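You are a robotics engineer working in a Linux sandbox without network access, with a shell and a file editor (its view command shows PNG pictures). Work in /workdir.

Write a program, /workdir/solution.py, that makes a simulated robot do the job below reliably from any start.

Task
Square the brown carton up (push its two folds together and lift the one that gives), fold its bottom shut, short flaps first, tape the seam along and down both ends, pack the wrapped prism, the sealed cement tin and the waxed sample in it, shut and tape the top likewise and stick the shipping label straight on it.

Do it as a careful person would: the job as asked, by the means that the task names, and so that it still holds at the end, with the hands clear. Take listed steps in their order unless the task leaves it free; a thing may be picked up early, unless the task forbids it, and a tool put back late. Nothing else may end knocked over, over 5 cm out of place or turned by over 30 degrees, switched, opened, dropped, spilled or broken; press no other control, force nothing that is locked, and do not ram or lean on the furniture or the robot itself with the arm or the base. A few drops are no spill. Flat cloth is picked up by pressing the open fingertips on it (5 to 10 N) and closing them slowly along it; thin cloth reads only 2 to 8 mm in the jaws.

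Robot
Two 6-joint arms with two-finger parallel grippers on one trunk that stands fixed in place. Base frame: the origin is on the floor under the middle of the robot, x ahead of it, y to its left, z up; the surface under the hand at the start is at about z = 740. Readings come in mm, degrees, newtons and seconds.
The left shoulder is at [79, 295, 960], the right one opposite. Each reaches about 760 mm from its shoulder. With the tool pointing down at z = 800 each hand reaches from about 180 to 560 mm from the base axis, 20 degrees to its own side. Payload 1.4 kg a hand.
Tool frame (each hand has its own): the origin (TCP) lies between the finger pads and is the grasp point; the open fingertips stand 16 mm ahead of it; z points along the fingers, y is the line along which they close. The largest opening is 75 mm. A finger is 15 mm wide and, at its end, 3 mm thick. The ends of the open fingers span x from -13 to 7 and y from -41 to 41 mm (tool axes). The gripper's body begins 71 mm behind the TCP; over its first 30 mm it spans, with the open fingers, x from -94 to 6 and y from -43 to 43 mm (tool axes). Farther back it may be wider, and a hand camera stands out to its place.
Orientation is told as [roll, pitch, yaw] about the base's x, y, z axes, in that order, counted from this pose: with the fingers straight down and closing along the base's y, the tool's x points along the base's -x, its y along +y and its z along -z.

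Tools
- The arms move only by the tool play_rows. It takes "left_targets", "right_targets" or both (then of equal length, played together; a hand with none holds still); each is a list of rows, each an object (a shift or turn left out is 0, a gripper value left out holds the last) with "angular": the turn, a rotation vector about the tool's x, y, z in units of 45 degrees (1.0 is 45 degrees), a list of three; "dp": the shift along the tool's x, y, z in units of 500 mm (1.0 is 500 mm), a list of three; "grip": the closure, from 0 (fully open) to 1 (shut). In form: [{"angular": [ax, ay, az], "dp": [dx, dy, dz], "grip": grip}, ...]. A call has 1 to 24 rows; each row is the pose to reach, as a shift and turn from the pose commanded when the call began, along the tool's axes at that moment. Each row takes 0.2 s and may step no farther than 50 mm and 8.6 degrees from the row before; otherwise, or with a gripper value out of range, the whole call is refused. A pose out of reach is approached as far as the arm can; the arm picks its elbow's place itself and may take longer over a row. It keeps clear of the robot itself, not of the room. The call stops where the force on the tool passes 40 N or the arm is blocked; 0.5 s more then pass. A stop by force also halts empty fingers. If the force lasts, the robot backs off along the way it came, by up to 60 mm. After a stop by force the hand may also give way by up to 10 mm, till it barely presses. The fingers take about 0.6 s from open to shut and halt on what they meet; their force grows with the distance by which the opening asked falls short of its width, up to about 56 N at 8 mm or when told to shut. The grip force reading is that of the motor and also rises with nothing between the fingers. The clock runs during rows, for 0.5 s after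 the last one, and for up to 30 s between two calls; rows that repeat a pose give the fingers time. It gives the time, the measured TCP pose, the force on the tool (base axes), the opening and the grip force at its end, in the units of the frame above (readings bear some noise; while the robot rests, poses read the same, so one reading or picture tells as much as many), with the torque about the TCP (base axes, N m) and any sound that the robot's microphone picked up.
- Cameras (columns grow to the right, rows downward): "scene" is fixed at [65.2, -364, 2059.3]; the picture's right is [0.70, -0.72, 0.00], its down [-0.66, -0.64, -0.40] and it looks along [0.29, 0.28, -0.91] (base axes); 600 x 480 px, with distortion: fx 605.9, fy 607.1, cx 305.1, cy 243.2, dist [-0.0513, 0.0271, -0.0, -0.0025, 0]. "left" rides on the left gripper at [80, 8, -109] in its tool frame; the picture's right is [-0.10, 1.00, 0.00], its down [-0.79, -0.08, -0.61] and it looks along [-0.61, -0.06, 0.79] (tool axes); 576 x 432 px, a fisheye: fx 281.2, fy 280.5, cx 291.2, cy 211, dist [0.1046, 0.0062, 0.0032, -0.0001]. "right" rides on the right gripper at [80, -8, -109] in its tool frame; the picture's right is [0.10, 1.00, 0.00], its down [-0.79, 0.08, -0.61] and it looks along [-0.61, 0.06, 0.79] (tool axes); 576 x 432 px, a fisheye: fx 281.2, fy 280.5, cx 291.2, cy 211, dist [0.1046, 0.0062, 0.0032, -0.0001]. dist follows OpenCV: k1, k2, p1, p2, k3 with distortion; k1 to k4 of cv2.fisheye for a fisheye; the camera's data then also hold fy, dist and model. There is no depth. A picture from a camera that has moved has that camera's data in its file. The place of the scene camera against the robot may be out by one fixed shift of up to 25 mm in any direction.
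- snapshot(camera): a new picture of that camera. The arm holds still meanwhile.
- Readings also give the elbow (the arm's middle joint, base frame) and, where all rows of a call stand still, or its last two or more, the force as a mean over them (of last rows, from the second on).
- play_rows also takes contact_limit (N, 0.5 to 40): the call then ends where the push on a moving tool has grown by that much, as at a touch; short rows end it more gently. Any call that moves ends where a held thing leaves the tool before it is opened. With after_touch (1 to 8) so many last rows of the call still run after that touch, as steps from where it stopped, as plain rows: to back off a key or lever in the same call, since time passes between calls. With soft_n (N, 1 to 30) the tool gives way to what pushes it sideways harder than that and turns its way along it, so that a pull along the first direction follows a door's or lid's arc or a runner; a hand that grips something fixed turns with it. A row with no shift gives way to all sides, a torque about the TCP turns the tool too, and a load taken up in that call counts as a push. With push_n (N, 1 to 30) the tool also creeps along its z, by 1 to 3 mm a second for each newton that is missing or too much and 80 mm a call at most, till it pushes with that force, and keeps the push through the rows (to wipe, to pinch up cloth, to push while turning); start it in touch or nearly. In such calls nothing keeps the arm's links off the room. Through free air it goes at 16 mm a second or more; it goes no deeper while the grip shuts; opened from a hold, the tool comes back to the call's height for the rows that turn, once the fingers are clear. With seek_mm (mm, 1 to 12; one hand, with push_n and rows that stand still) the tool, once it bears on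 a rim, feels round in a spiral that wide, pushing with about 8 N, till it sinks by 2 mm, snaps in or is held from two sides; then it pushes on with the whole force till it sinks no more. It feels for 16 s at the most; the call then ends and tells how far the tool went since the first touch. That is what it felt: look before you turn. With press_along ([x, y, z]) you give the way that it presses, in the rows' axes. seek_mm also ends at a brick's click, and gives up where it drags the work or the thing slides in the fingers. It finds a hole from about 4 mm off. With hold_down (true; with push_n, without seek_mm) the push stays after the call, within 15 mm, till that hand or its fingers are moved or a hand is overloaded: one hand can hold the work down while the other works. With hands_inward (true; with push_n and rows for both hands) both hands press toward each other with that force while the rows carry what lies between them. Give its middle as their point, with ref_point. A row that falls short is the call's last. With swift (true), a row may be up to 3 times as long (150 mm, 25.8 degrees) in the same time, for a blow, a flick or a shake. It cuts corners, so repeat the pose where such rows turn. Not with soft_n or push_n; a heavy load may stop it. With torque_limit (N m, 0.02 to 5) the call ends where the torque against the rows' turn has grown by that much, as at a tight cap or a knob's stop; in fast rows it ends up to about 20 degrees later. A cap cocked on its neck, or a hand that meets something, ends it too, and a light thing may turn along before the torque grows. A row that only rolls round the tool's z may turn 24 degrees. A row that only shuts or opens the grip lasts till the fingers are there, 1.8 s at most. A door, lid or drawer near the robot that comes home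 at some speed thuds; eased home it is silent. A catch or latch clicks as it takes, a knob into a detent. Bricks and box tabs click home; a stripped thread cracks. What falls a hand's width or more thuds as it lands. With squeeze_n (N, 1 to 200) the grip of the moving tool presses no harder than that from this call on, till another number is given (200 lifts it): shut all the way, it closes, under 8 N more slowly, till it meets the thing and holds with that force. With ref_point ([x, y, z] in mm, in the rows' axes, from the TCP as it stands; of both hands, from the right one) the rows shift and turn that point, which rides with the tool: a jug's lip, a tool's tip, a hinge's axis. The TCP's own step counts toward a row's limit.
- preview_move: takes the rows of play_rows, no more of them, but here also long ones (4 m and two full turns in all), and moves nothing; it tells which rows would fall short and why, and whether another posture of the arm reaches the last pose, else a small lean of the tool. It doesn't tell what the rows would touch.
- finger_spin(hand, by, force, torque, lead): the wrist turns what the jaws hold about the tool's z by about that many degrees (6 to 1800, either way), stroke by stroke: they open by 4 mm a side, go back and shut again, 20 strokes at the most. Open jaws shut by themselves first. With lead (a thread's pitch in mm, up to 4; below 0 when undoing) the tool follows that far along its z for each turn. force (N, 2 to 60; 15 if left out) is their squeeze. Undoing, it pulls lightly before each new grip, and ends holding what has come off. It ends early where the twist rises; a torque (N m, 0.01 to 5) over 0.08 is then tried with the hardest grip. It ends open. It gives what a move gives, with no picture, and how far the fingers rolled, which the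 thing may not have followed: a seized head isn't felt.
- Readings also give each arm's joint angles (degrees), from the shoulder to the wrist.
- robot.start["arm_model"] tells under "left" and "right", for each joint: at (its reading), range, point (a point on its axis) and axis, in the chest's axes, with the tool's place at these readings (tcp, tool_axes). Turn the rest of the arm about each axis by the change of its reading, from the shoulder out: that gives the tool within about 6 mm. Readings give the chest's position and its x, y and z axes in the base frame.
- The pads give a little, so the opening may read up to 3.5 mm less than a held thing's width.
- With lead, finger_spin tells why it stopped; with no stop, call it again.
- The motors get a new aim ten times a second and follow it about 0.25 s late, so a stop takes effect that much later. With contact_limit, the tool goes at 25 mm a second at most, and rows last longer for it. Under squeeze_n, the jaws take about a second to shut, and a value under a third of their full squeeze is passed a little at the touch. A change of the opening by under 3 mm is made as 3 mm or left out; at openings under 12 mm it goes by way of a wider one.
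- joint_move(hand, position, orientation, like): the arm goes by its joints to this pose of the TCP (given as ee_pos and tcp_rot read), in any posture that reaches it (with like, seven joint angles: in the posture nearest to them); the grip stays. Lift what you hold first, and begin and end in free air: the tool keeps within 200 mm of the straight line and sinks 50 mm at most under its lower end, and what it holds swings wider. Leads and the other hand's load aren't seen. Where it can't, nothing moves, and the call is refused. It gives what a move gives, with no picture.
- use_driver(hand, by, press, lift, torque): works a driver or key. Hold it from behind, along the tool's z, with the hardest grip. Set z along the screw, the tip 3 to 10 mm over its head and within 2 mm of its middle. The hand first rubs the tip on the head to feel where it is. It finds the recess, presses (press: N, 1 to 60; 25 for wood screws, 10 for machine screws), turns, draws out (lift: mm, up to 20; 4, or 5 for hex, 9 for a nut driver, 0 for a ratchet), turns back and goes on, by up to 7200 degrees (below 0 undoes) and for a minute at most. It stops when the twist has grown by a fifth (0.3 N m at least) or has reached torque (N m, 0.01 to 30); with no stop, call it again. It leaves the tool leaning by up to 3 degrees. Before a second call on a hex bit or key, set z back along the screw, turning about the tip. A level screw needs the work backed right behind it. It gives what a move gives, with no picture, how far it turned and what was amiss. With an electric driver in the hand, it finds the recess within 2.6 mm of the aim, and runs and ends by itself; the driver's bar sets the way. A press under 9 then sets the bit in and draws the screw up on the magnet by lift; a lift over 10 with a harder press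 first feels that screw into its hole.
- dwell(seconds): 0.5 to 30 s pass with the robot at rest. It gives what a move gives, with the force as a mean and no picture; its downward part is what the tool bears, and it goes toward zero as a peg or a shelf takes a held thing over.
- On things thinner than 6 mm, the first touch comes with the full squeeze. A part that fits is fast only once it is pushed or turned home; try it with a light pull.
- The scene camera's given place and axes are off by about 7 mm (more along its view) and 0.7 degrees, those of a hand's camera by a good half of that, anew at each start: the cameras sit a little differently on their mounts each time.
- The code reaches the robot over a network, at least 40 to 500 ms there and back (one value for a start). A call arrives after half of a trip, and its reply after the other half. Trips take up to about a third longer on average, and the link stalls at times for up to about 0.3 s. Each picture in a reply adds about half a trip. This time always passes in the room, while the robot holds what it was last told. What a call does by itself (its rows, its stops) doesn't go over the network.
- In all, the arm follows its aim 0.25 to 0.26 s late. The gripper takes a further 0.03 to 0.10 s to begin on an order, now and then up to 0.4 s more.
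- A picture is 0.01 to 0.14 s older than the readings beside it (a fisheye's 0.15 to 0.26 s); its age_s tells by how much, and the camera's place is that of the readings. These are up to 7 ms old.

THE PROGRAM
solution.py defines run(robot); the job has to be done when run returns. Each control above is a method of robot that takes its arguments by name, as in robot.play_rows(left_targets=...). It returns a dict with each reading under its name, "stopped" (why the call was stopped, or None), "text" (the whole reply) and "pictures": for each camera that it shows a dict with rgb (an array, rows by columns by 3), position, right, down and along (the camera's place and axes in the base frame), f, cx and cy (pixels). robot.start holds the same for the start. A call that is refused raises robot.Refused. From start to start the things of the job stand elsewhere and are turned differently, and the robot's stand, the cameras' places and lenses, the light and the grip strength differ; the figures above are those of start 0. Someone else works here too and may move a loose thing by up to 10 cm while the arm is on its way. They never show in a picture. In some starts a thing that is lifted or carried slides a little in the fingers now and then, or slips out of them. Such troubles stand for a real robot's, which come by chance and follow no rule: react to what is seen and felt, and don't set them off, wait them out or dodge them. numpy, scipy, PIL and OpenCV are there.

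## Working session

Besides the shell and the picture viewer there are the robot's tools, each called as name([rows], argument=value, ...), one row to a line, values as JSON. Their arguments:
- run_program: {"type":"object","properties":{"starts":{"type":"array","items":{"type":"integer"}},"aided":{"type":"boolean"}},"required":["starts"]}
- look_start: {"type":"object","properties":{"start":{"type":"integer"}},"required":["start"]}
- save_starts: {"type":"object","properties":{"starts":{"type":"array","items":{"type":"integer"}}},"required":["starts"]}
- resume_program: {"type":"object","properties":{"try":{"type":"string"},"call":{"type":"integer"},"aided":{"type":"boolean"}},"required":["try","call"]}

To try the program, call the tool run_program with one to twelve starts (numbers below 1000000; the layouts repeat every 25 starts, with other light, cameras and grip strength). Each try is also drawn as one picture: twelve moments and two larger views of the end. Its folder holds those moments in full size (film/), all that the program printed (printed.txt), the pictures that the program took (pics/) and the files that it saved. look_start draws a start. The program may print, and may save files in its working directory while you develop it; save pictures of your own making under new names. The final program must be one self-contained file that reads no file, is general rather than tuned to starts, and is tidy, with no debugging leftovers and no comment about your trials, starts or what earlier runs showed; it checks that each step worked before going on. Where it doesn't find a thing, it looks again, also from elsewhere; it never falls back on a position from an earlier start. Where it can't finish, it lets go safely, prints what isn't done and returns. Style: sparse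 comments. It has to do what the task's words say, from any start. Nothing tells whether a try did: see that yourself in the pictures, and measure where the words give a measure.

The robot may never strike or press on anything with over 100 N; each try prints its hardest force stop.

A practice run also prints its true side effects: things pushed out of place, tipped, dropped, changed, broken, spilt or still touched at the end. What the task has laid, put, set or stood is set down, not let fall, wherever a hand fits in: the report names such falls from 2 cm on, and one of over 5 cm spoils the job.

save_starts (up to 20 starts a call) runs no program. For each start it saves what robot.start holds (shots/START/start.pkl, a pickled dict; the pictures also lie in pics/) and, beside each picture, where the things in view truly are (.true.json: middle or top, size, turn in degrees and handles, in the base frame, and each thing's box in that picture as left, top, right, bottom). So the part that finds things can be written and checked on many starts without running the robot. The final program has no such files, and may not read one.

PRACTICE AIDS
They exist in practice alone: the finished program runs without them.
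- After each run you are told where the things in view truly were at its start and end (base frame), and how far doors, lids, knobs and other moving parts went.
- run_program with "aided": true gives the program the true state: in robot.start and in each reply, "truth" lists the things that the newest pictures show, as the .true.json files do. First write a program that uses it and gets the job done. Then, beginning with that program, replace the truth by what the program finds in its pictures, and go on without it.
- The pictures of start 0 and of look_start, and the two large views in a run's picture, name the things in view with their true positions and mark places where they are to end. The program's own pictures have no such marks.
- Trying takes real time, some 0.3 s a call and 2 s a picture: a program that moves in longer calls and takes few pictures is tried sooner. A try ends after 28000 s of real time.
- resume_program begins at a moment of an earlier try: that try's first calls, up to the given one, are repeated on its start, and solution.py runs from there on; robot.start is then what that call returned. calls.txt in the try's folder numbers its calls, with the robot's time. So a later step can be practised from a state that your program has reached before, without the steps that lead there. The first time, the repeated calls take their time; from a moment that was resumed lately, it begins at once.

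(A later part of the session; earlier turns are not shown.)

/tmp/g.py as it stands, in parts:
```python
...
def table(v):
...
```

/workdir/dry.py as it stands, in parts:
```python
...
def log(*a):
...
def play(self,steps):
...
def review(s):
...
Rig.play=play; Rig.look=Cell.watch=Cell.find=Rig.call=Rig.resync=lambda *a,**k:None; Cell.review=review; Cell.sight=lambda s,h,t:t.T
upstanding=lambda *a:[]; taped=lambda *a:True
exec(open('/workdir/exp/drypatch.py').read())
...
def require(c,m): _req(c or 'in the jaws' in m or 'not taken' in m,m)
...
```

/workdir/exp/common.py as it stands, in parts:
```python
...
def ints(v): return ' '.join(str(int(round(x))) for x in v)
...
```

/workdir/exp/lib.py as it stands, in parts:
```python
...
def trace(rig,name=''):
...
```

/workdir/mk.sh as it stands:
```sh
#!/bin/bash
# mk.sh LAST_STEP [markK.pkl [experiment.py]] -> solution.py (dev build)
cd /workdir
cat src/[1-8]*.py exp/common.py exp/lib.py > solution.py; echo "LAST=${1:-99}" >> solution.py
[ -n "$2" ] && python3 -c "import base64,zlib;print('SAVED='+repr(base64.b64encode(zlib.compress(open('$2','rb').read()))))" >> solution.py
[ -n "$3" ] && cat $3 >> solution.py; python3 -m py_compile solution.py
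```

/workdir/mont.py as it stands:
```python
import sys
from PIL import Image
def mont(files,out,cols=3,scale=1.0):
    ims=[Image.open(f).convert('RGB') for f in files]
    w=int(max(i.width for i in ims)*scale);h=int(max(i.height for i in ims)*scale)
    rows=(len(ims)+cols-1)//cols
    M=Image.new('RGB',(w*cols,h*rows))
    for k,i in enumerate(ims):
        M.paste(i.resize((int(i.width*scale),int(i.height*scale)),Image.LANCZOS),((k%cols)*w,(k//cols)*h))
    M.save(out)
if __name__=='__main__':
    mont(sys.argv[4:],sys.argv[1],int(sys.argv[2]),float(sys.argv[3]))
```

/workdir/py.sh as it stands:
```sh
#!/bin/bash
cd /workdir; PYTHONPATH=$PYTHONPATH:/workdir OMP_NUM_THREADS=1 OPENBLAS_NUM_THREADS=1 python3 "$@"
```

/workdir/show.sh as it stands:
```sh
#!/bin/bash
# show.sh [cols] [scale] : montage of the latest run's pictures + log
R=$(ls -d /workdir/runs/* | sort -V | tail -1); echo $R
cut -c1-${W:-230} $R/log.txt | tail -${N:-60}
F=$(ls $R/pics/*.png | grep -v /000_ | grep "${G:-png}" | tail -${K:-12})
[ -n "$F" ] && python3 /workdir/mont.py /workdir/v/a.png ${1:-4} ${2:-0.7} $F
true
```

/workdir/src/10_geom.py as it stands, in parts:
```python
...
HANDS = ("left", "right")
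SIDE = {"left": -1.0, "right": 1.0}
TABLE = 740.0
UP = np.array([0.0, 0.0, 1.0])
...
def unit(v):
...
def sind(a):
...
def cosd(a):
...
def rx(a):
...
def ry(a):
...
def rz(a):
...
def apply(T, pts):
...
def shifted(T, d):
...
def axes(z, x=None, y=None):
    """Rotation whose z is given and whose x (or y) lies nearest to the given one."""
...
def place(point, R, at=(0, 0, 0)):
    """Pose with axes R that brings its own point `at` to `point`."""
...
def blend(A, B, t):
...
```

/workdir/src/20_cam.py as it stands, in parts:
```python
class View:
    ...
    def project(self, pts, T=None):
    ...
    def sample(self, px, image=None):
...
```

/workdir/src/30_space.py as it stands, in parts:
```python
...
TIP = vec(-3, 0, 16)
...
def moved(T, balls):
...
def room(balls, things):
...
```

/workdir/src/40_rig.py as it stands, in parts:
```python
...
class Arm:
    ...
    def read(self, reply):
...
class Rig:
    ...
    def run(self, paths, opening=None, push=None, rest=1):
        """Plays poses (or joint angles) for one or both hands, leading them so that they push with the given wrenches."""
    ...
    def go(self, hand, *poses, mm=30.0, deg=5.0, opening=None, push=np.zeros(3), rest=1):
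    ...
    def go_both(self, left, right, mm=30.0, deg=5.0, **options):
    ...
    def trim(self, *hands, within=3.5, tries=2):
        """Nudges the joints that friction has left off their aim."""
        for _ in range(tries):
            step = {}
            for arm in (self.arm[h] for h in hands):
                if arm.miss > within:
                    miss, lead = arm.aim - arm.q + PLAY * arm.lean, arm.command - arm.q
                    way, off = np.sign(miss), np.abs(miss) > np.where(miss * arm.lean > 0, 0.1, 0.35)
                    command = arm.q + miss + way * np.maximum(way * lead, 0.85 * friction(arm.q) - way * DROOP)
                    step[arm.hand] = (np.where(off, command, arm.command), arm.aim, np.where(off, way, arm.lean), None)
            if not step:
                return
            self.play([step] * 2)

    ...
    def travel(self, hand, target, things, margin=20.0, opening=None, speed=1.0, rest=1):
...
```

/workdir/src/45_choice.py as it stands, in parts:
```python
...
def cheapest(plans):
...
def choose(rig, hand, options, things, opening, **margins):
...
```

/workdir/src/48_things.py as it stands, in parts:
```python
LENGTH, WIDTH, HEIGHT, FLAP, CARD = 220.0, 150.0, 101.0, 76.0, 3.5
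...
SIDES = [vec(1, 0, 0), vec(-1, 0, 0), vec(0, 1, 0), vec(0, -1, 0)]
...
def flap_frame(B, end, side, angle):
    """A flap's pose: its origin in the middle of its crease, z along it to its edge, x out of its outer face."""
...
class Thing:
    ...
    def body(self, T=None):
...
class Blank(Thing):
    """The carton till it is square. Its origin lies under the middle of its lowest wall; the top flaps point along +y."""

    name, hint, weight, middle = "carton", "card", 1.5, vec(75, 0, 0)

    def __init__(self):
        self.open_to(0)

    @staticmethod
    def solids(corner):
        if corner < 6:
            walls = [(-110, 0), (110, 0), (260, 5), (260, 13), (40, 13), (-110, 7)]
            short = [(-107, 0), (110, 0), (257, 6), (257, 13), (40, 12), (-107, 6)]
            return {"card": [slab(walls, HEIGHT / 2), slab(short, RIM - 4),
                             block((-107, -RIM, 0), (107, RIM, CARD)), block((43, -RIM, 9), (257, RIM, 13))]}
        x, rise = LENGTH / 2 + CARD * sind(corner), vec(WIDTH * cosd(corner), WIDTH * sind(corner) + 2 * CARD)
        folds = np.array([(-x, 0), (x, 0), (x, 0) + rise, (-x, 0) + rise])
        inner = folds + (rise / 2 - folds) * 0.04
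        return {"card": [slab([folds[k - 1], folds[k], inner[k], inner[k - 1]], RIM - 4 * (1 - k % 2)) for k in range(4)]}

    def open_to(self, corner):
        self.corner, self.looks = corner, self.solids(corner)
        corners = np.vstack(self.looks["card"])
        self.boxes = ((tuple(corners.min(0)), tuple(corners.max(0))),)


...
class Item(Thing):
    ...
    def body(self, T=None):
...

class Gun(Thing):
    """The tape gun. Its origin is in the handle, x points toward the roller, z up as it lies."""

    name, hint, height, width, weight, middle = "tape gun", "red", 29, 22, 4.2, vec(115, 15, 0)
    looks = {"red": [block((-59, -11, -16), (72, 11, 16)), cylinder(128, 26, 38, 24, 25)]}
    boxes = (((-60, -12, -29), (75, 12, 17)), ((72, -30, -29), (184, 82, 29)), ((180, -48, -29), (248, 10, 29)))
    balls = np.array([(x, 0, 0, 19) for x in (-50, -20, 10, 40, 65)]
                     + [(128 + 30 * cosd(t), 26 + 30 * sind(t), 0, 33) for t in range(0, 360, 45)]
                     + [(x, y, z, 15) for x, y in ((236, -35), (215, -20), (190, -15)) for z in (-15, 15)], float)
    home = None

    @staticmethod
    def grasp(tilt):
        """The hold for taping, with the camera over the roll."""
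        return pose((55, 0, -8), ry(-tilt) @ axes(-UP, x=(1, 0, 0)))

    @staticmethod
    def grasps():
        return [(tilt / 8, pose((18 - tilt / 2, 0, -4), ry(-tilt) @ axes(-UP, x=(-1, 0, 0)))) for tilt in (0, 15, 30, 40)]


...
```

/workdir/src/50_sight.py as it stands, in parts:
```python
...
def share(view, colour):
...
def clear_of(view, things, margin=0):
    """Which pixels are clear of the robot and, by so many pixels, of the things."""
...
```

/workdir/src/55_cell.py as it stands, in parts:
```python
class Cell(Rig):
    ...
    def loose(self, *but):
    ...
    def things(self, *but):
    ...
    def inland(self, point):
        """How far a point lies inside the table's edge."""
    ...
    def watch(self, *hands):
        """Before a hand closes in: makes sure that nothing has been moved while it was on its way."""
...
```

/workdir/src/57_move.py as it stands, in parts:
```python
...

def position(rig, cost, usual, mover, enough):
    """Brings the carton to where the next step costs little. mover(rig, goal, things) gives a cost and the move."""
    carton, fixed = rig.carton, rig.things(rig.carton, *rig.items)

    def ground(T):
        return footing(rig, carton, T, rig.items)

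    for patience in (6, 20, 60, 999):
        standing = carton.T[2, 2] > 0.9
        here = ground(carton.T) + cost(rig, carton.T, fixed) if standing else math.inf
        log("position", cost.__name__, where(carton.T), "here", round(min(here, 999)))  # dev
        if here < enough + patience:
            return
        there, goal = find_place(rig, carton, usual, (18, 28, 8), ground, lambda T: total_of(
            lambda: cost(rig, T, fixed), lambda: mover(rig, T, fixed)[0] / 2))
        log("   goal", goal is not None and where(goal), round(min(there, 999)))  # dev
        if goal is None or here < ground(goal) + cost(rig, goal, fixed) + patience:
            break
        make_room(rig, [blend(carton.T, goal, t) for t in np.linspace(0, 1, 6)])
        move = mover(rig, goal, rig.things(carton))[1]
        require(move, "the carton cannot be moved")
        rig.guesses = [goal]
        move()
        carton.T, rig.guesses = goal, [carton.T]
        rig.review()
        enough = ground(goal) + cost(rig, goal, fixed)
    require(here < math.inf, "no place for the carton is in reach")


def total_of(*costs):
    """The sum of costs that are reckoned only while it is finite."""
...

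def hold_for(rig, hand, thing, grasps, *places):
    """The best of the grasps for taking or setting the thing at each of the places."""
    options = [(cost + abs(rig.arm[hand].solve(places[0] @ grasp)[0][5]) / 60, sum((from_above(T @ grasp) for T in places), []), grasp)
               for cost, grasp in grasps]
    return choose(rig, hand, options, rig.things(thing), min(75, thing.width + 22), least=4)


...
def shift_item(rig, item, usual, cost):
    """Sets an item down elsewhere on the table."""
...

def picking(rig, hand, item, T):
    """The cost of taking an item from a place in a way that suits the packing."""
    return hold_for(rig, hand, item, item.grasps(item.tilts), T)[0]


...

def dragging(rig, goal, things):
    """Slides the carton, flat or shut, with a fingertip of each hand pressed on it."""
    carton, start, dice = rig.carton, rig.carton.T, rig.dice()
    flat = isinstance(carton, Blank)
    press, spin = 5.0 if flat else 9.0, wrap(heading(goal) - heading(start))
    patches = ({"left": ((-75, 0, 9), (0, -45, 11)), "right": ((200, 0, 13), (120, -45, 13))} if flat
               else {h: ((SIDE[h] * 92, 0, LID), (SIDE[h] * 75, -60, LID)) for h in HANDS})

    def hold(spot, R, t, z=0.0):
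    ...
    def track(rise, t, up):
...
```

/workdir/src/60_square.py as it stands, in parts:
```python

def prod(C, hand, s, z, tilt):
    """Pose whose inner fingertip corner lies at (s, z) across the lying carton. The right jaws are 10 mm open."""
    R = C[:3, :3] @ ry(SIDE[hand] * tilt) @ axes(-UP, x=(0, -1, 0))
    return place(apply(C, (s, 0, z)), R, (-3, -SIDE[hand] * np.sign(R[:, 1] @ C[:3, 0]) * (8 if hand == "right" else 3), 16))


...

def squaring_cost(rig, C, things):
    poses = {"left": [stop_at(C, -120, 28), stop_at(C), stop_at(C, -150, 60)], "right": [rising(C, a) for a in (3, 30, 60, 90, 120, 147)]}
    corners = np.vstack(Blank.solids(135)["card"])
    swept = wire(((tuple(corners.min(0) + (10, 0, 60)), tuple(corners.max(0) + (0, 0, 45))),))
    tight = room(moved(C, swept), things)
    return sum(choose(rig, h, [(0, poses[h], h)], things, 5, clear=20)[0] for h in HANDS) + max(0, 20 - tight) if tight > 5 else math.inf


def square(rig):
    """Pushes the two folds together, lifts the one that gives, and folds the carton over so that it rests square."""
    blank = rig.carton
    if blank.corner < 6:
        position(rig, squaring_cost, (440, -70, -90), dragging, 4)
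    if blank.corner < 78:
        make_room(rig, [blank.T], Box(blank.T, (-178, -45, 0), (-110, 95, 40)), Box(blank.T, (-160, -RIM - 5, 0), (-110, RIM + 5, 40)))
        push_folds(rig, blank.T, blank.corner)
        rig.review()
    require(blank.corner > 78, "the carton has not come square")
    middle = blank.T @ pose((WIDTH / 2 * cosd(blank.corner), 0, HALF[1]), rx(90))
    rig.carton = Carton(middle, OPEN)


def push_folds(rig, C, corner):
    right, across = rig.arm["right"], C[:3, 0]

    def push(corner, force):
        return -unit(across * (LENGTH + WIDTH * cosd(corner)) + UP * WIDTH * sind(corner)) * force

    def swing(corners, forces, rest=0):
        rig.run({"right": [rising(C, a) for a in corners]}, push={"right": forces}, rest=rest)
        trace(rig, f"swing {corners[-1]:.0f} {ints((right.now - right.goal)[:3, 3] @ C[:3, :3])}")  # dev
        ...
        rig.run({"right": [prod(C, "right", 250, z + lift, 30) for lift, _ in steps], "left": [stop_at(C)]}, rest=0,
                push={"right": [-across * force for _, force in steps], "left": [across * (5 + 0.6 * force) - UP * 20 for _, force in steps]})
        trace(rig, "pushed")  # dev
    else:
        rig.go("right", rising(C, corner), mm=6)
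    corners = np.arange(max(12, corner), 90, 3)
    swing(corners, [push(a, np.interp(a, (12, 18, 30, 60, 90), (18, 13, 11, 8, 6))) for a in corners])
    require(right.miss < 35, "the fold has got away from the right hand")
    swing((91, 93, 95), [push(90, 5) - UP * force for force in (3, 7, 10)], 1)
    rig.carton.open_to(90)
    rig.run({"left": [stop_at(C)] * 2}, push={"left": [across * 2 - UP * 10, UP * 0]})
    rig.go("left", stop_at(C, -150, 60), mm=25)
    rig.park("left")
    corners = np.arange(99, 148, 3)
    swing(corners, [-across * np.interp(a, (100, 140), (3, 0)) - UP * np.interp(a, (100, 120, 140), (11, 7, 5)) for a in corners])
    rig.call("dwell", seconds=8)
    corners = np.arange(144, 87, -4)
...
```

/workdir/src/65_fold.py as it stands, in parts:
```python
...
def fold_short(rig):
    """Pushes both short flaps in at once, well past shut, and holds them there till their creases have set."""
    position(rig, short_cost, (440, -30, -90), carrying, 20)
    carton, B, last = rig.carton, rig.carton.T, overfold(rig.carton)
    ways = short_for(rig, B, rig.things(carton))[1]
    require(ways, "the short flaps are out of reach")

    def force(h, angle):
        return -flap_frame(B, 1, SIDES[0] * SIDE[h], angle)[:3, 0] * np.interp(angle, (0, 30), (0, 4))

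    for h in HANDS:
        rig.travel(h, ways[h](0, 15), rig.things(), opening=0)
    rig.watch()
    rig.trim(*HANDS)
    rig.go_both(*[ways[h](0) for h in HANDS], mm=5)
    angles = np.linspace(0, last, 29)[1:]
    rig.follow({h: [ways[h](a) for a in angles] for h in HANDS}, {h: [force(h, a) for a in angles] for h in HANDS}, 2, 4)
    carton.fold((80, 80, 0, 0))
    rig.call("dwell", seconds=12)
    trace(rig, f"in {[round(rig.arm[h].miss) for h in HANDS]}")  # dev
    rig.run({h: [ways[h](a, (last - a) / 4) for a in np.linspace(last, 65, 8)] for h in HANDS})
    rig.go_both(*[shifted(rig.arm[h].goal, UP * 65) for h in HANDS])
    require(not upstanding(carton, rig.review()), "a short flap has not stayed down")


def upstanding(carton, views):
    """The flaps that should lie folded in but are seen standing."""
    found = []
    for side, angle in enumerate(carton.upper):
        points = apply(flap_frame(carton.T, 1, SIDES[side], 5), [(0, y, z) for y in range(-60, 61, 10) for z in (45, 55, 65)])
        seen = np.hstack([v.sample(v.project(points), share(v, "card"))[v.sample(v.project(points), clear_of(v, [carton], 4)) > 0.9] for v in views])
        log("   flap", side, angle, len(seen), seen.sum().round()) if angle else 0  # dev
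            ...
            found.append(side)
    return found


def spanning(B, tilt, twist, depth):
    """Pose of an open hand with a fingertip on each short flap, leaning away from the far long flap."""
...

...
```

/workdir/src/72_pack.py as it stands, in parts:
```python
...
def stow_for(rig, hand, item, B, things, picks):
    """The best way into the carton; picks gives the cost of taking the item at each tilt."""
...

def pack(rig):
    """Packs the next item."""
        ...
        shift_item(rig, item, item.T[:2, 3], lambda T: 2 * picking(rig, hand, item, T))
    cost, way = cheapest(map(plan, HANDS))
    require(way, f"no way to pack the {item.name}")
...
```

View /workdir/v/a.png

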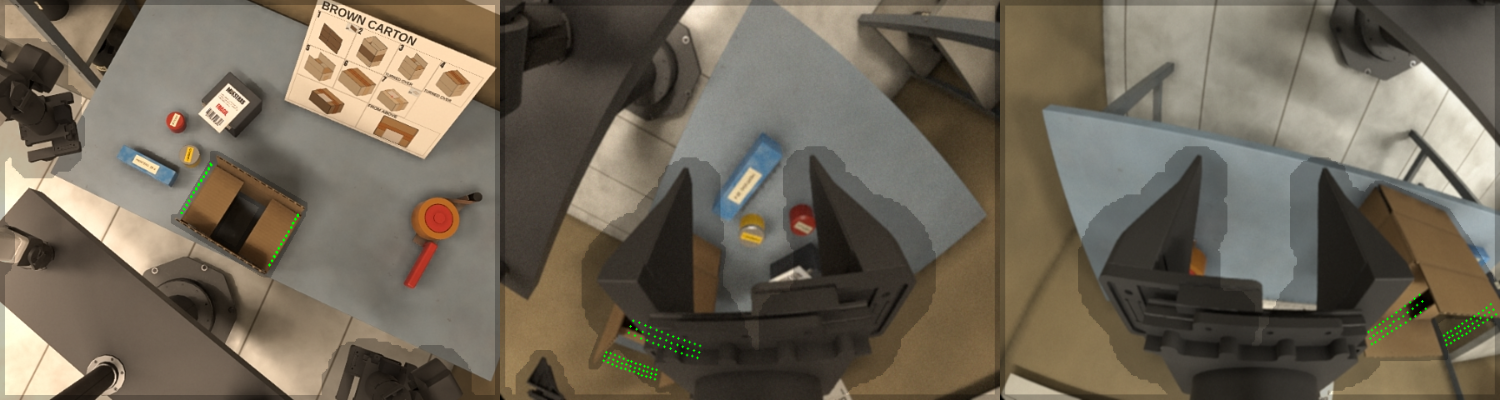

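```bash
cd /workdir && python3 - <<'E'
p='src/40_rig.py'; s=open(p).read()
s=s.replace("""            self.play([step] * 2)""","""            self.play([{h: ((self.arm[h].command + row[0]) / 2, *row[1:]) for h, row in step.items()}, step, step])""")
open(p,'w').write(s)
p='src/65_fold.py'; s=open(p).read()
a=s.index("def upstanding"); b=s.index("def spanning")
s=s[:a]+'''def upstanding(rig):
    """Looks at everything, and gives the flaps that should lie folded in but are seen standing against the table."""
    views, carton, found = rig.review(), rig.carton, []
    for side, angle in enumerate(carton.upper):
        points = apply(flap_frame(carton.T, 1, SIDES[side], 5), [(0, y, z) for y in range(-60, 61, 10) for z in (45, 55, 65)])
        seen = []
        for view in views:
            eye, px = view.T[:3, 3], view.project(points)
            behind = eye + (points - eye) * (eye[2] - TABLE) / np.maximum(eye[2] - points[:, 2:], 1)
            free = (view.sample(px, clear_of(view, rig.loose(), 4)) > 0.9) & [rig.inland(p) > 25 for p in behind]
            seen += list(view.sample(px, share(view, "card"))[free])
        log("   flap", side, angle, len(seen), round(sum(seen))) if angle and sum(seen) > 2 else 0  # dev
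        if angle > 30 and len(seen) > 5 and np.mean(seen) > 0.6:
            found.append(side)
    return found


'''+s[b:]
s=s.replace("upstanding(carton, rig.review())","upstanding(rig)")
open(p,'w').write(s)

p='src/60_square.py'; s=open(p).read()
a=s.index("def prod"); b=s.index("def squaring_cost")
s=s[:a]+'''def prod(C, hand, s, z, tilt, opening):
    """Pose of a hand that leans outward, the outer corner of its upper fingertip at (s, z) across the lying carton."""
    R = C[:3, :3] @ ry(SIDE[hand] * tilt) @ axes(-UP, x=(0, -1, 0))
    return place(apply(C, (s, 0, z)), R, (-3, -SIDE[hand] * np.sign(R[:, 1] @ C[:3, 0]) * (opening / 2 + 3), 16))


def stop_at(C, s=-110, lift=0):
    return prod(C, "left", s, CARD + lift, 35, 0)


def rising(C, corner, opening=12.6):
    """Pose of the right hand at the fold that gives: a fingertip in the crease or, with wide jaws, the fold between them."""
    s, z = (81, 8.5) if opening > 20 else (101, CARD)
    return prod(C, "right", s + WIDTH * cosd(corner), z + WIDTH * sind(corner), 30 - corner / 10, opening)


'''+s[b:]
s=s.replace("[stop_at(C, -120, 28), stop_at(C), stop_at(C, -150, 60)]","[stop_at(C, -121, 25), stop_at(C, -121), stop_at(C, -150, 60)]")
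s=s.replace("""    if blank.corner < 6:
        position""","""    if blank.corner == 0:
        position""")
a=s.index("def push_folds"); b=s.index("    swing((91, 93, 95)")
s=s[:a]+'''def clamp_flat(rig, C, opening):
    """Slides a fingertip of each hand over the table against the folds, pushes hard, and lifts the right one."""
    most = min(30, 25 + 2 * rig.setbacks)
    keys = [(0, 11, 0, 0, 4, 0, 4), (2, 11, 0, 0, 4, 0, 4), (10, 0, 0, 16, 3, 16, 2), (14, 0, 0, 16, 3, 16, 2),
            (17, 0, 0, 14, 15, 16, 0), (25, 0, 22, 0.65 * most, 15, most, -1)]
    steps = np.column_stack([np.interp(range(28), [key[0] for key in keys], column) for column in np.transpose(keys)[1:]])
    rig.run({"left": [stop_at(C, -110 - off) for off in steps[:, 0]],
             "right": [prod(C, "right", 260 + off, opening / 2 + 3 + lift, 30, opening) for off, lift in steps[:, :2]]},
            push={h: [-SIDE[h] * C[:3, 0] * inward - UP * down for inward, down in steps[:, k:k + 2]] for h, k in zip(HANDS, (2, 4))}, rest=0)
    return math.degrees(math.asin(np.clip((apply(rig.arm["right"].now, TIP)[2] - TABLE) / WIDTH, 0.2, 0.6)))


def push_folds(rig, C, corner):
    right, across = rig.arm["right"], C[:3, 0]
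    opening = 24 if corner else (12.6, 15, 11, 17)[rig.setbacks % 4]

    def push(corner, force):
        return -unit(across * (LENGTH + WIDTH * cosd(corner)) + UP * WIDTH * sind(corner)) * force

    def swing(corners, forces, rest=0):
        rig.run({"right": [rising(C, a, opening) for a in corners]}, push={"right": forces}, rest=rest)
        trace(rig, f"swing {corners[-1]:.0f} {ints((right.now - right.goal)[:3, 3] @ C[:3, :3])}")  # dev

    start = shifted(rising(C, corner * 0.9, opening), across * 16) if corner else prod(C, "right", 271, opening / 2 + 3, 30, opening)
    rig.travel("left", stop_at(C, -121, 25), rig.things(), opening=0)
    rig.travel("right", shifted(start, UP * 30), rig.things(), opening=opening)
    rig.watch(*HANDS)
    rig.trim(*HANDS)
    rig.go_both(stop_at(C, -121), start, mm=5)
    if corner:
        rig.go("left", stop_at(C), mm=4)
        rig.run({"left": [stop_at(C)]}, push={"left": across * 6 - UP * 15})
        swing([corner] * 4, [push(corner, force) for force in (0, 2, 4, 6)])
    else:
        corner = clamp_flat(rig, C, opening)
    trace(rig, f"pushed {corner:.0f}")  # dev
    corners = np.arange(corner, 90, 3)
    swing(corners, [push(a, np.interp(a, (12, 20, 35, 60, 90), (20, 15, 11, 8, 6))) for a in corners])
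    require(right.miss < 35, "the fold has got away from the right hand")
'''+s[b:]
open(p,'w').write(s)
E
sed -i 's/^upstanding=lambda \*a:\[\]/upstanding=lambda r:r.review() or []/' dry.py; cat exp/map.py | head -30 | cut -c1-200; ./py.sh exp/map.py
```

```text
exec(open('/workdir/dev.py').read())
ims=[]; S=4.6
for s in range(25):
    v=load_view(f'shots/{s}/pics/000_scene.png'); T=start_truth(s)
    X,Y=np.meshgrid(np.arange(950,50,-S),np.arange(600,-800,-S),indexing='ij')
    px=v.project(np.stack([X,Y,0*X+740],-1)); im=v.sample(px).copy()
    P=lambda p:(int((600-p[1])/S),int((950-p[0])/S))
    for n in('label feeder','carton leaflet','red tape gun','wrapped prism','sealed cement tin','waxed sample','brown carton'):
        if n not in T: continue
        t=T[n]; a,b=t['size'][0]/2,t['size'][1]/2; c=[(-a,-b,0),(a,-b,0),(a,b,0),(-a,b,0)] if n!='brown carton' else [(-110,-126,0),(260,-126,0),(260,126,0),(-110,126,0)]
        cv2.polylines(im,[np.array([P(p) for p in apply(on_table(*t['centre'][:2],t['yaw']),c)])],True,(0,255,0),1)
    for y in(300,-300): cv2.circle(im,P((60,y)),3,(255,0,255),-1)
    cv2.drawMarker(im,P((450,0)),(255,255,0),0,8); cv2.putText(im,str(s),(2,14),0,.5,(255,255,255))
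    ims.append(im)
tile(ims,5,'v/a.png')
```

View /workdir/v/a.png

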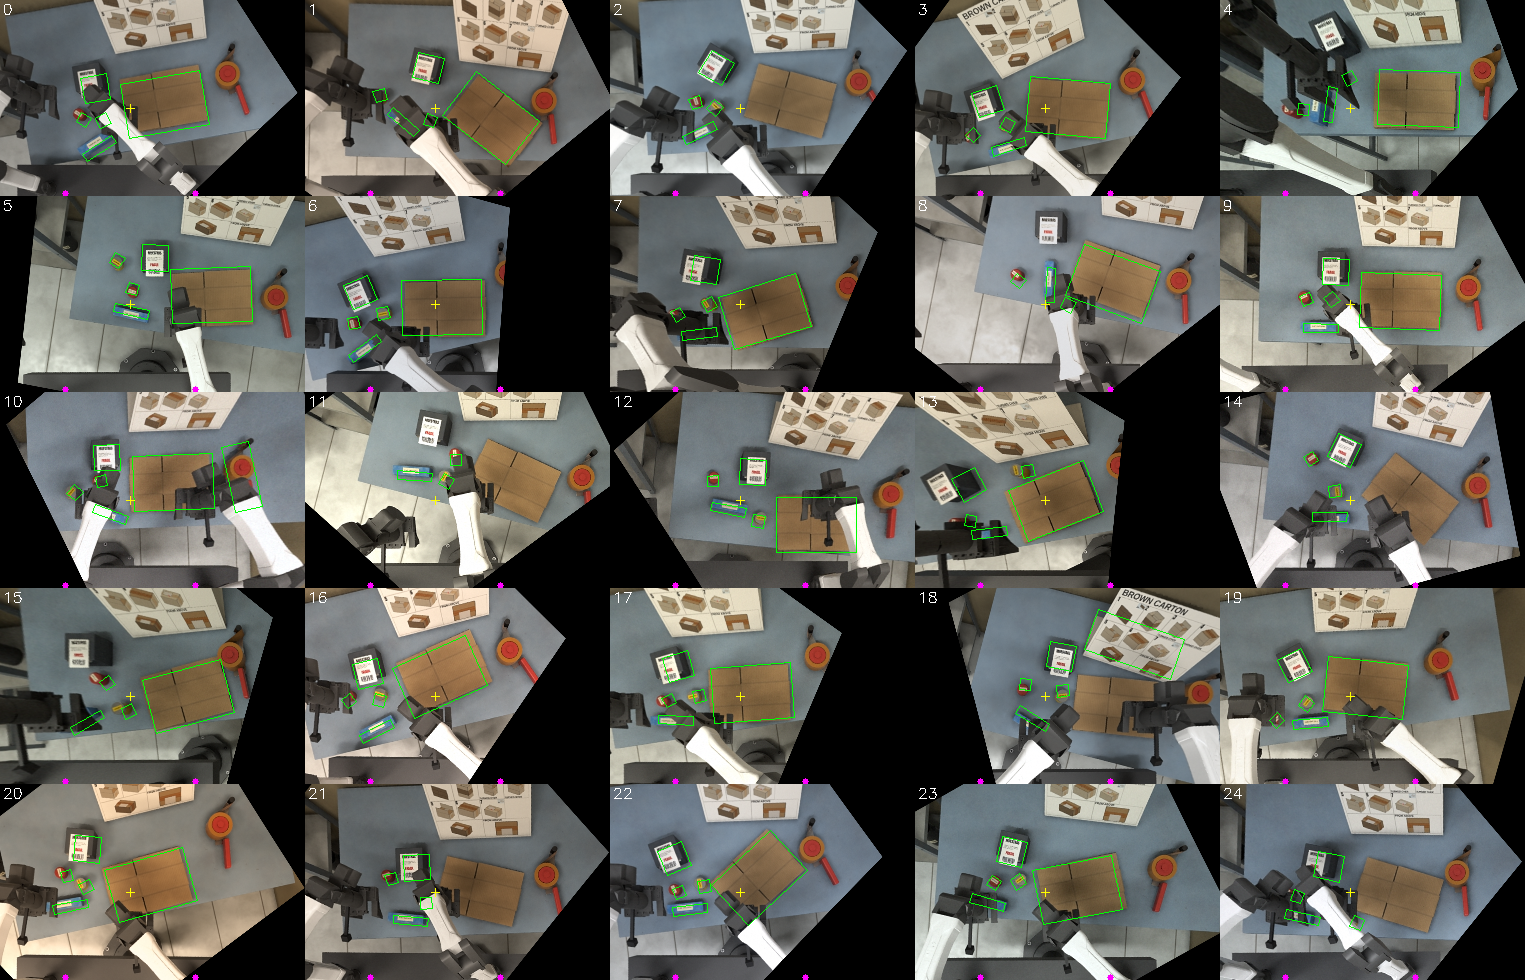

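```bash
cd /workdir && python3 - <<'E'
p='src/48_things.py'; s=open(p).read()
a=s.index("    @staticmethod\n    def grasp(tilt, turn=0.0)"); b=s.index("class Gun")
s=s[:a]+'''    @staticmethod
    def grasp(tilt, turn=0.0, lean=0.0):
        return place((0, 0, 11), rz(turn) @ rx(lean) @ ry(-tilt) @ axes(-UP, x=(1, 0, 0)), (-3, 0, 5))

    def grasps(self, tilts=(20, 0, -20, -35, -50), leans=(0, -14, 14)):
        return [(abs(tilt) / 10 + abs(lean), self.grasp(tilt, turn, lean))
                for tilt in tilts for turn in range(0, 360, self.period or 20) for lean in (leans if self.period else [0])]


'''+s[b:]
open(p,'w').write(s)
p='src/57_move.py'; s=open(p).read()
s=s.replace('''def position(rig, cost, usual, mover, enough):''','''def position(rig, cost, usual, mover, enough, prepare=None):''')
s=s.replace('''        make_room(rig, [blend(carton.T, goal, t) for t in np.linspace(0, 1, 6)])
''','''        (prepare or make_room)(rig, [blend(carton.T, goal, t) for t in np.linspace(0, 1, 6)])
''')
s=s.replace('''def hold_for(rig, hand, thing, grasps, *places):''','''def hold_for(rig, hand, thing, grasps, *places, things=None):''')
s=s.replace('''    return choose(rig, hand, options, rig.things(thing), min(75''','''    return choose(rig, hand, options, things or rig.things(thing), min(75''')
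a=s.index("def picking"); b=s.index("def dragging")
s=s[:a]+'''def picking(rig, hand, item, T, B):
    """The cost of taking an item from a place in a way that suits the packing, when its turn has come and the carton is at B."""
    things = rig.things(rig.carton, *rig.items[:rig.items.index(item) + 1]) + rig.carton.body(B)
    return hold_for(rig, hand, item, item.grasps(item.tilts, [0]), T, things=things)[0]


def make_room(rig, track, *zones, hand=None):
    """Moves the items out of the carton's track and out of the zones; if a hand is named, also to where it can take them."""
    bodies = [body for T in track for body in rig.carton.body(T)]

    def cost(item, T):
        apart = room(moved(T, item.balls), bodies + list(zones))
        return math.inf if apart < 32 else max(0, 130 - apart) / 8 + min(999 if hand else 40, picking(rig, hand or "left", item, T, track[-1]))

    def misplaced(item):
        apart = [room(moved(item.T, item.balls), [body]) for body in bodies]
        return (apart[-1] < min(25, apart[0] - 3) or min(apart) < min(14, apart[0] - 3) or room(moved(item.T, item.balls), zones) < 0
                or hand and picking(rig, hand, item, item.T, track[-1]) > 25)

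    waiting = [item for item in rig.items if item.loose and misplaced(item)]
    while waiting:
        item = min(waiting, key=lambda item: min(hold_for(rig, h, item, item.grasps(), item.T)[0] for h in HANDS) - 12 * bool(item.period))
        shift_item(rig, item, (430, 280), functools.partial(cost, item))
        waiting = [other for other in waiting if other is not item and misplaced(other)]


'''+s[b:]
open(p,'w').write(s)
p='src/72_pack.py'; s=open(p).read()
a=s.index("def pack(rig)"); b=s.index("    cost, way = cheapest(map(plan")
s=s[:a]+'''def packer(rig, B, things):
    """The cost of packing the carton there, and the hand for it."""
    def costs(hand):
        for item in waiting:
            yield lambda: stow_for(rig, hand, item, B, things, {})[0]
            yield lambda: min(20 if hand == "left" else 35, picking(rig, hand, item, item.T, B))

    waiting = [item for item in rig.items if item.packed is None]
    return min((2 * total_of(*costs(h)) / len(waiting), h) for h in HANDS)


def packing_cost(rig, B, things):
    return packer(rig, B, things)[0]


def lay_ready(rig, track):
    make_room(rig, track, hand=packer(rig, track[-1], rig.things(rig.carton, *rig.items))[1])


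def pack(rig):
    """Packs the next item."""
    carton, item = rig.carton, next(item for item in rig.items if item.packed is None)

    def plan(hand):
        picks = {tilt: hold_for(rig, hand, item, item.grasps([tilt], [0]), item.T) for tilt in item.tilts}
        cost, way = stow_for(rig, hand, item, carton.T, rig.things(carton, item), {tilt: pick[0] for tilt, pick in picks.items()})
        return cost, way and (hand, picks[way[0]][1], *way[1:])

    if carton.T[2, 2] < 0.9 or cheapest(map(plan, HANDS))[0] > 55:
        position(rig, packing_cost, (430, 0, -104), carrying, 50, lay_ready)
    if cheapest(map(plan, HANDS))[0] > 55:
        lay_ready(rig, [carton.T])
'''.replace('''            yield lambda: stow_for(rig, hand, item, B, things, {})[0]
            yield lambda: min(20 if hand == "left" else 35, picking(rig, hand, item, item.T, B))
''','''            yield lambda item=item: stow_for(rig, hand, item, B, things, {})[0]
            yield lambda item=item: min(20 if hand == "left" else 35, picking(rig, hand, item, item.T, B))
''')+s[b:]
open(p,'w').write(s)
E
cat > dryall.sh <<'E'
#!/bin/bash
# dryall.sh [layouts...] : dry runs on both CPUs
cd /workdir; L=${@:-$(ls lay | sed 's/.pkl//' | sort -n)}
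echo $L | xargs -n1 -P2 ./py.sh dry.py 2>&1 | sort -n | cut -c1-${W:-230}
E
chmod +x dryall.sh; mkdir -p old/lay; mv lay/{6,7,15,17}.pkl old/lay/; ./dryall.sh
```

```text
0 S S (392 -76 -74)39 (408 -56 -82)2 (442 -128 -30)23 G (380 -27 -104)10 S FAIL 8 no way to pack the sealed cement tin ['pack'] 28s 
1 FAIL 2 no place for the carton is in reach ['square', 'position'] 4s 
2 S (423 -76 -82)5 (420 -56 -82)2 (442 -128 -30)23 S S S S FAIL 7 no way to pack the wrapped prism ['pack'] 34s 
3 S (405 -40 -87)95 (433 -28 -82)2 (442 -128 -30)23 G (380 -27 -98)10 (391 -34 -98)2 (543 -117 -71)13 FAIL 14 no place for the carton is in reach ['stick_label', 'take_label', 'position'] 36s 
4 S S (472 -96 -90)0 (426 -20 -82)2 (466 -100 -25)22 G (416 29 -93)8 (448 -35 -113)4 (491 -195 -65)10 FAIL 14 no place for the carton is in reach ['stick_label', 'take_label', 'position'] 35s 
5 S S (423 -96 -82)10 (415 -56 -90)5 (430 -184 -30)38 G S S FAIL 7 no way to pack the wrapped prism ['pack'] 30s 
8 S S (459 -96 -98)12 (489 -58 -97)5 (475 -100 -28)32 G S S S S S FAIL 7 no way to pack the wrapped prism ['pack'] 35s 
9 S (392 -124 -82)1 (402 -112 -82)3 (442 -128 -30)23 G S (393 20 -96)6 S (394 -26 -97)2 (497 -187 -62)10 (468 -145 -85)50 49s 
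10 S S (441 -68 -82)2 (402 -28 -82)2 (448 -109 -25)24 G (411 29 -93)7 S (404 2 -82)2 (495 -178 -58)10 (497 -177 -57)7 37s 
11 FAIL 2 no place for the carton is in reach ['square', 'position'] 4s 
12 S S (351 -76 -95)1 (330 0 -90)2 (412 -165 -30)27 G (357 -27 -104)7 S (381 -15 -88)2 (441 -254 -66)12 (480 -262 -58)4 49s 
13 S (459 -40 -98)1 !go_both/fold_short-5 (433 -28 -98)2 (442 -128 -30)23 G (411 20 -96)7 S S (422 14 -95)2 (513 -117 -81)19 (465 -65 -43)50 46s 
14 S S (441 -124 -92)5 (438 -9 -82)2 (442 -128 -30)23 G (411 20 -96)10 S (425 -15 -105)2 (491 -195 -65)10 (492 -200 -65)3 36s 
16 (418 -20 -82)0 (420 -9 -82)2 (442 -128 -30)23 G (411 20 -96)7 S S (422 14 -95)2 (525 -117 -79)16 (465 -46 -37)36 49s 
18 S S S (405 -96 -90)0 (384 -20 -106)2 (412 -156 -30)22 G (393 1 -96)12 S (404 -6 -95)2 (459 -201 -79)13 (465 -177 -43)6 38s 
19 S (446 -40 -98)4 (420 -28 -98)2 (442 -128 -30)23 G (398 1 -96)7 S (425 -15 -105)2 (527 -111 -78)15 !go/stick_label-5 (528 -116 -78)25 37s 
20 (441 -48 -82)8 (433 -28 -82)2 (466 -100 -25)25 G (416 1 -98)16 S (436 -35 -105)6 (479 -139 -57)35 (480 -89 -39)23 38s 
21 S (369 -152 -82)75 (408 -112 -82)8 (430 -128 -25)23 G S (375 20 -88)7 S (386 14 -87)5 (459 -201 -57)15 FAIL 14 no place for the carton is in reach ['stick_label', 'take_label', 'position'] 43s 
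22 S (405 -40 -90)8 (433 -28 -82)2 (453 -100 -28)22 G (398 -8 -90)11 S (409 -14 -90)2 (531 -89 -75)21 FAIL 14 no place for the carton is in reach ['stick_label', 'take_label', 'position'] 36s 
23 S (428 -76 -82)4 (433 -28 -82)2 (442 -128 -30)23 G (405 9 -96)8 S (425 -15 -105)2 (491 -195 -65)10 (468 -109 -39)20 43s 
24 S (374 -76 -74)4 FAIL 3 no place for the carton is in reach ['fold_short', 'position'] 21s 
```

```bash
cd /workdir && ./mk.sh 99 runs/103_start20/mark2.pkl
```

```text
(no output)
```

resume_program(try="103_start20", call=39, aided=true)

```text
start 20: the program ran to its end; ended at 1037 s after 490 calls; force stops 0; side effects: ship label is still touched; picture: runs/105_start20/film.png
truly, at the start (base frame, mm): brown carton middle [463.0, -23.0, 742.0], turned -74.0 degrees; wrapped prism middle [385.0, 274.0, 760.0], turned -79.0 degrees; brown carton inside top [420.0, -35.0, 818.0], turned -74.0 degrees; sealed cement tin middle [476.0, 202.0, 760.0], turned -155.0 degrees; waxed sample middle [526.0, 292.0, 760.0], turned -165.0 degrees; shipping label middle [624.0, 200.0, 815.0], turned -95.0 degrees; brown carton left bottom flap middle [371.0, -13.0, 748.0], turned to 0.0 degrees (shut 90.0, open 0.0); brown carton front bottom flap middle [377.0, -48.0, 742.0], turned to 0.0 degrees (shut 90.0, open 0.0); brown carton left wall middle [453.0, 11.0, 748.0], turned to 2.0 degrees (shut 90.0, open 0.0); brown carton back bottom flap middle [419.0, -191.0, 751.0], turned to 0.0 degrees (shut 90.0, open 0.0); brown carton back wall middle [505.0, -167.0, 751.0], turned to 178.0 degrees (shut 90.0, open 0.0); brown carton left top flap middle [534.0, 35.0, 748.0], turned to 0.0 degrees (shut 90.0, open 0.0); brown carton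 front top flap middle [548.0, 2.0, 742.0], turned to 0.0 degrees (shut 90.0, open 0.0); label feeder middle [650.0, 198.0, 777.0], turned -95.0 degrees; brown carton back top flap middle [590.0, -142.0, 751.0], turned to 0.0 degrees (shut 90.0, open 0.0)
truly, at the end (base frame, mm): brown carton middle [413.0, -142.0, 792.0], turned 134.0 degrees; shipping label middle [452.0, -100.0, 846.0], turned -136.0 degrees; brown carton front top flap middle [440.0, -115.0, 843.0], turned to 90.3 degrees (shut 90.0, open 0.0); brown carton left top flap middle [518.0, -141.0, 839.0], turned to 90.0 degrees (shut 90.0, open 0.0); brown carton back top flap middle [494.0, -60.0, 843.0], turned to 89.9 degrees (shut 90.0, open 0.0); brown carton left wall middle [545.0, -168.0, 792.0], turned to 88.9 degrees (shut 90.0, open 0.0); brown carton right top flap middle [416.0, -34.0, 839.0], turned to 90.0 degrees (shut 90.0, open 0.0); brown carton back wall middle [522.0, -33.0, 792.0], turned to 91.1 degrees (shut 90.0, open 0.0); brown carton right wall middle [390.0, -7.0, 792.0], turned to 88.9 degrees (shut 90.0, open 0.0); label feeder middle [650.0, 198.0, 777.0], turned -95.0 degrees; red tape gun middle [708.0, -430.0, 769.0], turned 4.0 degrees; carton leaflet middle [912.0, -75.0, 873.0], turned -75.0 degrees
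truly, parts that move: brown carton left bottom flap turns from 90 (shut) to 0 (open) degrees: 0 at the start, 0 to 142.5 on the way, 89.7 at the end; brown carton front bottom flap turns from 90 (shut) to 0 (open) degrees: 0 at the start, -0.3 to 90.3 on the way, 90 at the end; brown carton left wall turns from 90 (shut) to 0 (open) degrees: 2 at the start, 2 to 135 on the way, 88.9 at the end; brown carton back bottom flap turns from 90 (shut) to 0 (open) degrees: 0 at the start, -2.3 to 90.3 on the way, 90 at the end; brown carton back wall turns from 90 (shut) to 0 (open) degrees: 178 at the start, 45 to 178 on the way, 91.1 at the end; brown carton left top flap turns from 90 (shut) to 0 (open) degrees: 0 at the start, -6.1 to 129.1 on the way, 90 at the end; brown carton front top flap turns from 90 (shut) to 0 (open) degrees: 0 at the start, -4.4 to 90.3 on the way, 90.3 at the end; brown carton back top flap turns from 90 (shut) to 0 (open) degrees: 0 at the start, -0.1 to 90.3 on the way, 89.9 at the end
setback: stopped in row 12 (left hand): the arm was blocked (hand on something outside); the commanded pose is now the measured one
setback: row 1 steps farther than a row can; nothing moved
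setback: row 1 steps farther than a row can; nothing moved
setback: row 1 steps farther than a row can; nothing moved
setback: row 1 steps farther than a row can; nothing moved
setback: row 1 steps farther than a row can; nothing moved
setback: row 1 steps farther than a row can; nothing moved
setback: row 1 steps farther than a row can; nothing moved
```

```bash
cd /workdir; G=xx N=150 W=150 ./show.sh | sed 's/  */ /g'
```

```text
/workdir/runs/105_start20
== 2 squaring the carton #39 t0 cpu0
position squaring_cost (463 -25 -74) here 999
 goal (440 -42 -82) 7
position squaring_cost (446 -38 -80) here 5
 pushed 28 #60 th 30 off -3 1 0 rot 0 0 0 0 0 0 -/0 0 0 0
 swing 88 -15 0 -2 #62 th 98 off -2 -3 0 rot 0 0 -1 0 0 0 -/0 0 0 0
 swing 95 -5 -1 -5 #64 th 101 off -2 -3 0 rot 0 0 -1 0 0 0 -/0 0 0 0
 swing 147 17 8 23 #69 th 135 off -11 -1 0 rot 0 0 -1 0 0 0 0/0 0 - 0
 swing 88 -1 -3 0 #72 th 90 off -5 -1 0 rot 0 0 -1 0 0 0 0/0 0 - 0
== 3 folding the short bottom flaps #77 t144 cpu4 th 90 0 0 - 0/0 0 - -
position short_cost (444 -37 818 z->-172) here 999
 goal (435 -10 -82) 6
 stand left 20 -2 77 111 [ 0.7 0. -0.7] 7
 raised #83 th 89 off -3 26 -24 rot -13 1 0 0 0 0 0/0 0 - 0
 stood #88 th 89 off -28 54 13 rot -89 1 1 0 0 0 -2/0 0 1 0
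position short_cost (430 -14 -80) here 2
 in [3, 5] #106 th 89 off 0 0 0 rot 0 0 0 138 142 0 -1/0 0 1 -
== 4 folding the long bottom flaps #113 t224 cpu12 th 89 83 86 0 -/0 0 - -
position closing_cost (431 -17 -81) here 999
 goal (481 -128 -30) 36
position closing_cost (476 -125 -31) here 35
 turn 30 3 1 #136 th 87 off 0 3 0 rot 0 0 1 110 104 0 30/- 0 1 0
 turn 80 4 1 #138 th 87 off 0 2 0 rot 0 0 1 110 104 0 80/- 0 0 0
 turn 45 1 1 #141 th 88 off 0 2 0 rot 0 0 1 110 103 0 46/- 0 0 0
 turn 30 4 1 #156 th 88 off 2 1 0 rot 0 0 0 88 87 29 45/- 0 0 1
 turn 80 5 1 #158 th 89 off 3 2 0 rot 0 0 0 89 89 79 45/- 0 0 1
 turn 45 0 1 #161 th 89 off 3 3 0 rot 0 0 0 88 88 46 45/- 0 0 1
== 5 taping the bottom #167 t331 cpu22 th 89 88 88 45 45/0 0 0 -
position taping_cost (477 -125 -32) here 26
gun (613 -454 6) 999 to (546 -437 60) 26
 own 170 tape gun 0.83 (622 -454 5) err 4 -3 0 -1
 took tape gun 21.7
 own 183 tape gun 0.81 (545 -437 59) err 0 1 0 -1
 took tape gun 22.0
 pin -42 -2 41 #195 th 89 off 0 4 0 rot 0 0 0 90 90 90 90/- 0 0 -
 gun -126 -60 92 6 0 at -123 2 -63 F -9 0 -4
rip, rip gun -98 13 90 0 0 at -93 1 10 F -4 -2 -3
rip, rip, rip gun -42 12 83 0 -7 at -39 3 8 F -3 -1 4
 on #202 th 89 off 0 3 0 rot 0 0 1 90 90 90 90/0 0 - -
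rip, rip, rip, rip gun 90 12 42 0 -7 at 93 -4 12 F -1 -1 3
 held #210 th 89 off 0 3 0 rot 0 0 0 90 90 90 90/0 0 - -
 gun 128 -12 36 0 0 at 129 -3 -9 F -1 0 -3
rip gun 126 -14 36 -5 0 at 120 2 -8 F 4 0 -3
rip gun 122 -60 36 -6 -1 at 119 5 -59 F 6 1 -2
snap gun 122 -60 60 -4 0 at 122 -9 -49 F 8 1 -4
 gun 150 -60 60 0 0 at 148 -3 -58 F -2 -2 -5
 cut 2 2 #216 th 89 off 0 3 0 rot 0 0 0 90 90 90 90/0 0 - -
== 6 turning the carton over #229 t461 cpu25 th 89 90 90 90 90/0 0 0 -
position tipping_cost (477 -125 -32) here 11
 tip #235 th 89 off 1 5 0 rot 0 0 1 90 90 90 90/- 0 0 1
 tip #238 th 89 off 23 4 11 rot -1 80 4 - 90 90 90/0 0 0 1
 tip #240 th 89 off 21 4 -13 rot 4 -90 2 - 90 90 90/1 0 0 1
== 7 packing the prism #245 t498 cpu26 th 89 - 90 90 90/1 0 0 -
position packing_cost (495 -138 853 z->151) here 999
 goal (417 20 -96) 10
 stand right 0 3 -77 112 [-0.5 0. -0.9] 2
 stood #254 th 89 off -61 98 145 rot -52 78 -52 90 90 90 -/1 0 0 1
position packing_cost (415 15 -96) here 8
pack wrapped prism left 4 6 48
 own 262 wrapped prism 0.90 (386 276 -80) err -2 2 0 -1
 took wrapped prism 39.9
 down -1 -1 2 #271 th 89 off -3 0 0 rot 0 0 0 90 90 90 90/1 0 0 1
 in 274 wrapped prism 1.00 (462 4 -96) err 0 7 0 -2
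== 8 packing the tin #278 t562 cpu32 th 89 90 - - -/1 0 0 -
position packing_cost (415 14 -96) here 85
 goal (412 0 -82) 12
position packing_cost (416 1 -85) here 9
pack sealed cement tin left 6 65 -16
 own 292 sealed cement tin 0.90 (476 201 -90) err 0 1 0 0
 took sealed cement tin 52.8
 down 2 -4 10 #303 th 89 off -2 1 0 rot 0 0 1 90 90 90 90/1 -5 -2 1
 in 306 sealed cement tin 1.00 (407 -65 -108) err 4 0 0 0
== 9 packing the sample #310 t615 cpu35 th 89 90 - - -/1 -1 -1 1
position packing_cost (415 -2 -85) here 83
 goal (448 -28 -112) 79
shift waxed sample left (529 290 -90) to (349 240 -104) 1
 own 313 waxed sample 0.89 (535 295 -90) err -10 -1 0 0
 took waxed sample 48.6
pack waxed sample right 11 -65 -21
 own 329 waxed sample 0.89 (346 244 -104) err 1 -5 0 0
 took waxed sample 49.0
 down 1 0 2 #339 th 89 off -3 1 0 rot 0 0 1 90 90 90 90/1 -1 -1 1
 in 342 waxed sample 1.00 (389 61 -80) err -2 -9 0 0
== 10 folding the short top flaps #346 t676 cpu39 th 89 90 - - -/1 -2 -1 -
position short_cost (415 -2 -85) here 2
 in [2, 10] #359 th 89 off -4 1 0 rot 0 0 0 90 90 90 90/123 129 -1 1
== 11 folding the long top flaps #366 t719 cpu40 th 89 90 - - -/74 78 -1 -
position closing_cost (415 -1 -85) here 999
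 goal (562 -106 -81) 47
position closing_cost (558 -103 -79) here 33
 turn 30 2 0 #390 th 89 off -1 0 0 rot 0 0 1 90 - - 90/107 104 0 29
 turn 80 4 1 #392 th 89 off -1 2 0 rot 0 0 0 90 - - 90/117 102 0 79
 turn 45 3 1 #395 th 89 off -1 3 0 rot 0 0 0 90 - - 90/117 102 0 46
 turn 30 1 1 #409 th 89 off -2 1 0 rot 0 0 0 90 90 90 90/87 86 29 44
 turn 80 5 1 #411 th 89 off -2 0 0 rot 0 0 1 90 - 90 90/89 89 80 44
 turn 45 2 1 #414 th 89 off -3 0 0 rot 0 0 1 90 90 90 90/87 88 46 44
== 12 taping the top #419 t818 cpu45 th 89 - - - -/- 88 45 -
position taping_cost (559 -104 -78) here 14
 own 422 tape gun 0.80 (546 -442 59) err 1 1 0 0
 took tape gun 22.0
 pin -29 -23 48 #435 th 89 off -2 1 0 rot 0 0 0 - 90 - -/90 90 83 90
rip gun -126 -60 92 6 0 at -120 0 -62 F -7 -3 -5
snap, rip, rip gun -98 13 90 0 0 at -121 -4 13 F -3 -2 -4
rip gun -42 12 83 0 -7 at -119 14 4 F -8 1 1
 on #442 th 89 off -2 1 0 rot 0 0 0 - 90 - -/90 90 86 90
 gun 90 12 42 0 -7 at 18 35 6 F -11 3 1
 held #447 th 89 off -129 16 0 rot 0 0 -13 - 90 - -/90 90 87 90
snap, rip gun 128 -12 36 0 0 at 119 -1 18 F -1 1 2
 gun 126 -14 36 -5 0 at 92 4 19 F 0 0 -1
rip gun 114 -60 36 -6 -1 at 55 10 12 F 1 0 7
 gun 114 -60 60 -4 0 at 40 -2 12 F 1 -2 7
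 gun 150 -60 60 0 0 at 157 -38 13 F -2 2 5
 cut 2 1 #453 th 89 off -142 4 0 rot 0 0 -21 - 90 - -/90 90 87 90
snap == 13 putting the tape gun back #462 t914 cpu46 th 89 - - - -/90 - 87 -
 own 465 tape gun 0.00 (546 -444 60) err -3 1 0 0
 took tape gun 21.7
== 14 sticking the label on #475 t933 cpu47 th 89 - - - -/90 90 87 -
position label_cost (534 33 -99) here 999
 goal (462 -90 -46) 81
position label_cost (452 -90 -46) here 999
 goal (462 -90 -46) 81
position label_cost (467 -90 -47) here 71
!! 500 ['the right forearm leant on something, up to 6 N']
label right [-0.8 0.6 0. ] -1.0
 opening 0.4
 laid #514 th 89 off -1 2 0 rot 0 0 1 - - - -/90 90 90 90
!! 522 ['stopped in row 12 (left hand): the arm was blocked (hand on something outside); the commanded pose is now the measured one']
TROUBLE 522 stopped in row 12 (left hand): the arm was blocked (hand on something outside); the commanded pose is now the measured one ['stick_label',
TROUBLE 523 row 1 steps farther than a row can; nothing moved ['let_go', 'play', 'call', 'call']
TROUBLE 524 row 1 steps farther than a row can; nothing moved ['let_go', 'play', 'call', 'call']
TROUBLE 525 row 1 steps farther than a row can; nothing moved ['let_go', 'play', 'call', 'call']
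FAILED sticking the label on
TROUBLE 526 row 1 steps farther than a row can; nothing moved ['let_go', 'play', 'call', 'call']
TROUBLE 527 row 1 steps farther than a row can; nothing moved ['let_go', 'play', 'call', 'call']
TROUBLE 528 row 1 steps farther than a row can; nothing moved ['let_go', 'play', 'call', 'call']
TROUBLE 529 row 1 steps farther than a row can; nothing moved ['let_go', 'play', 'call', 'call']
```

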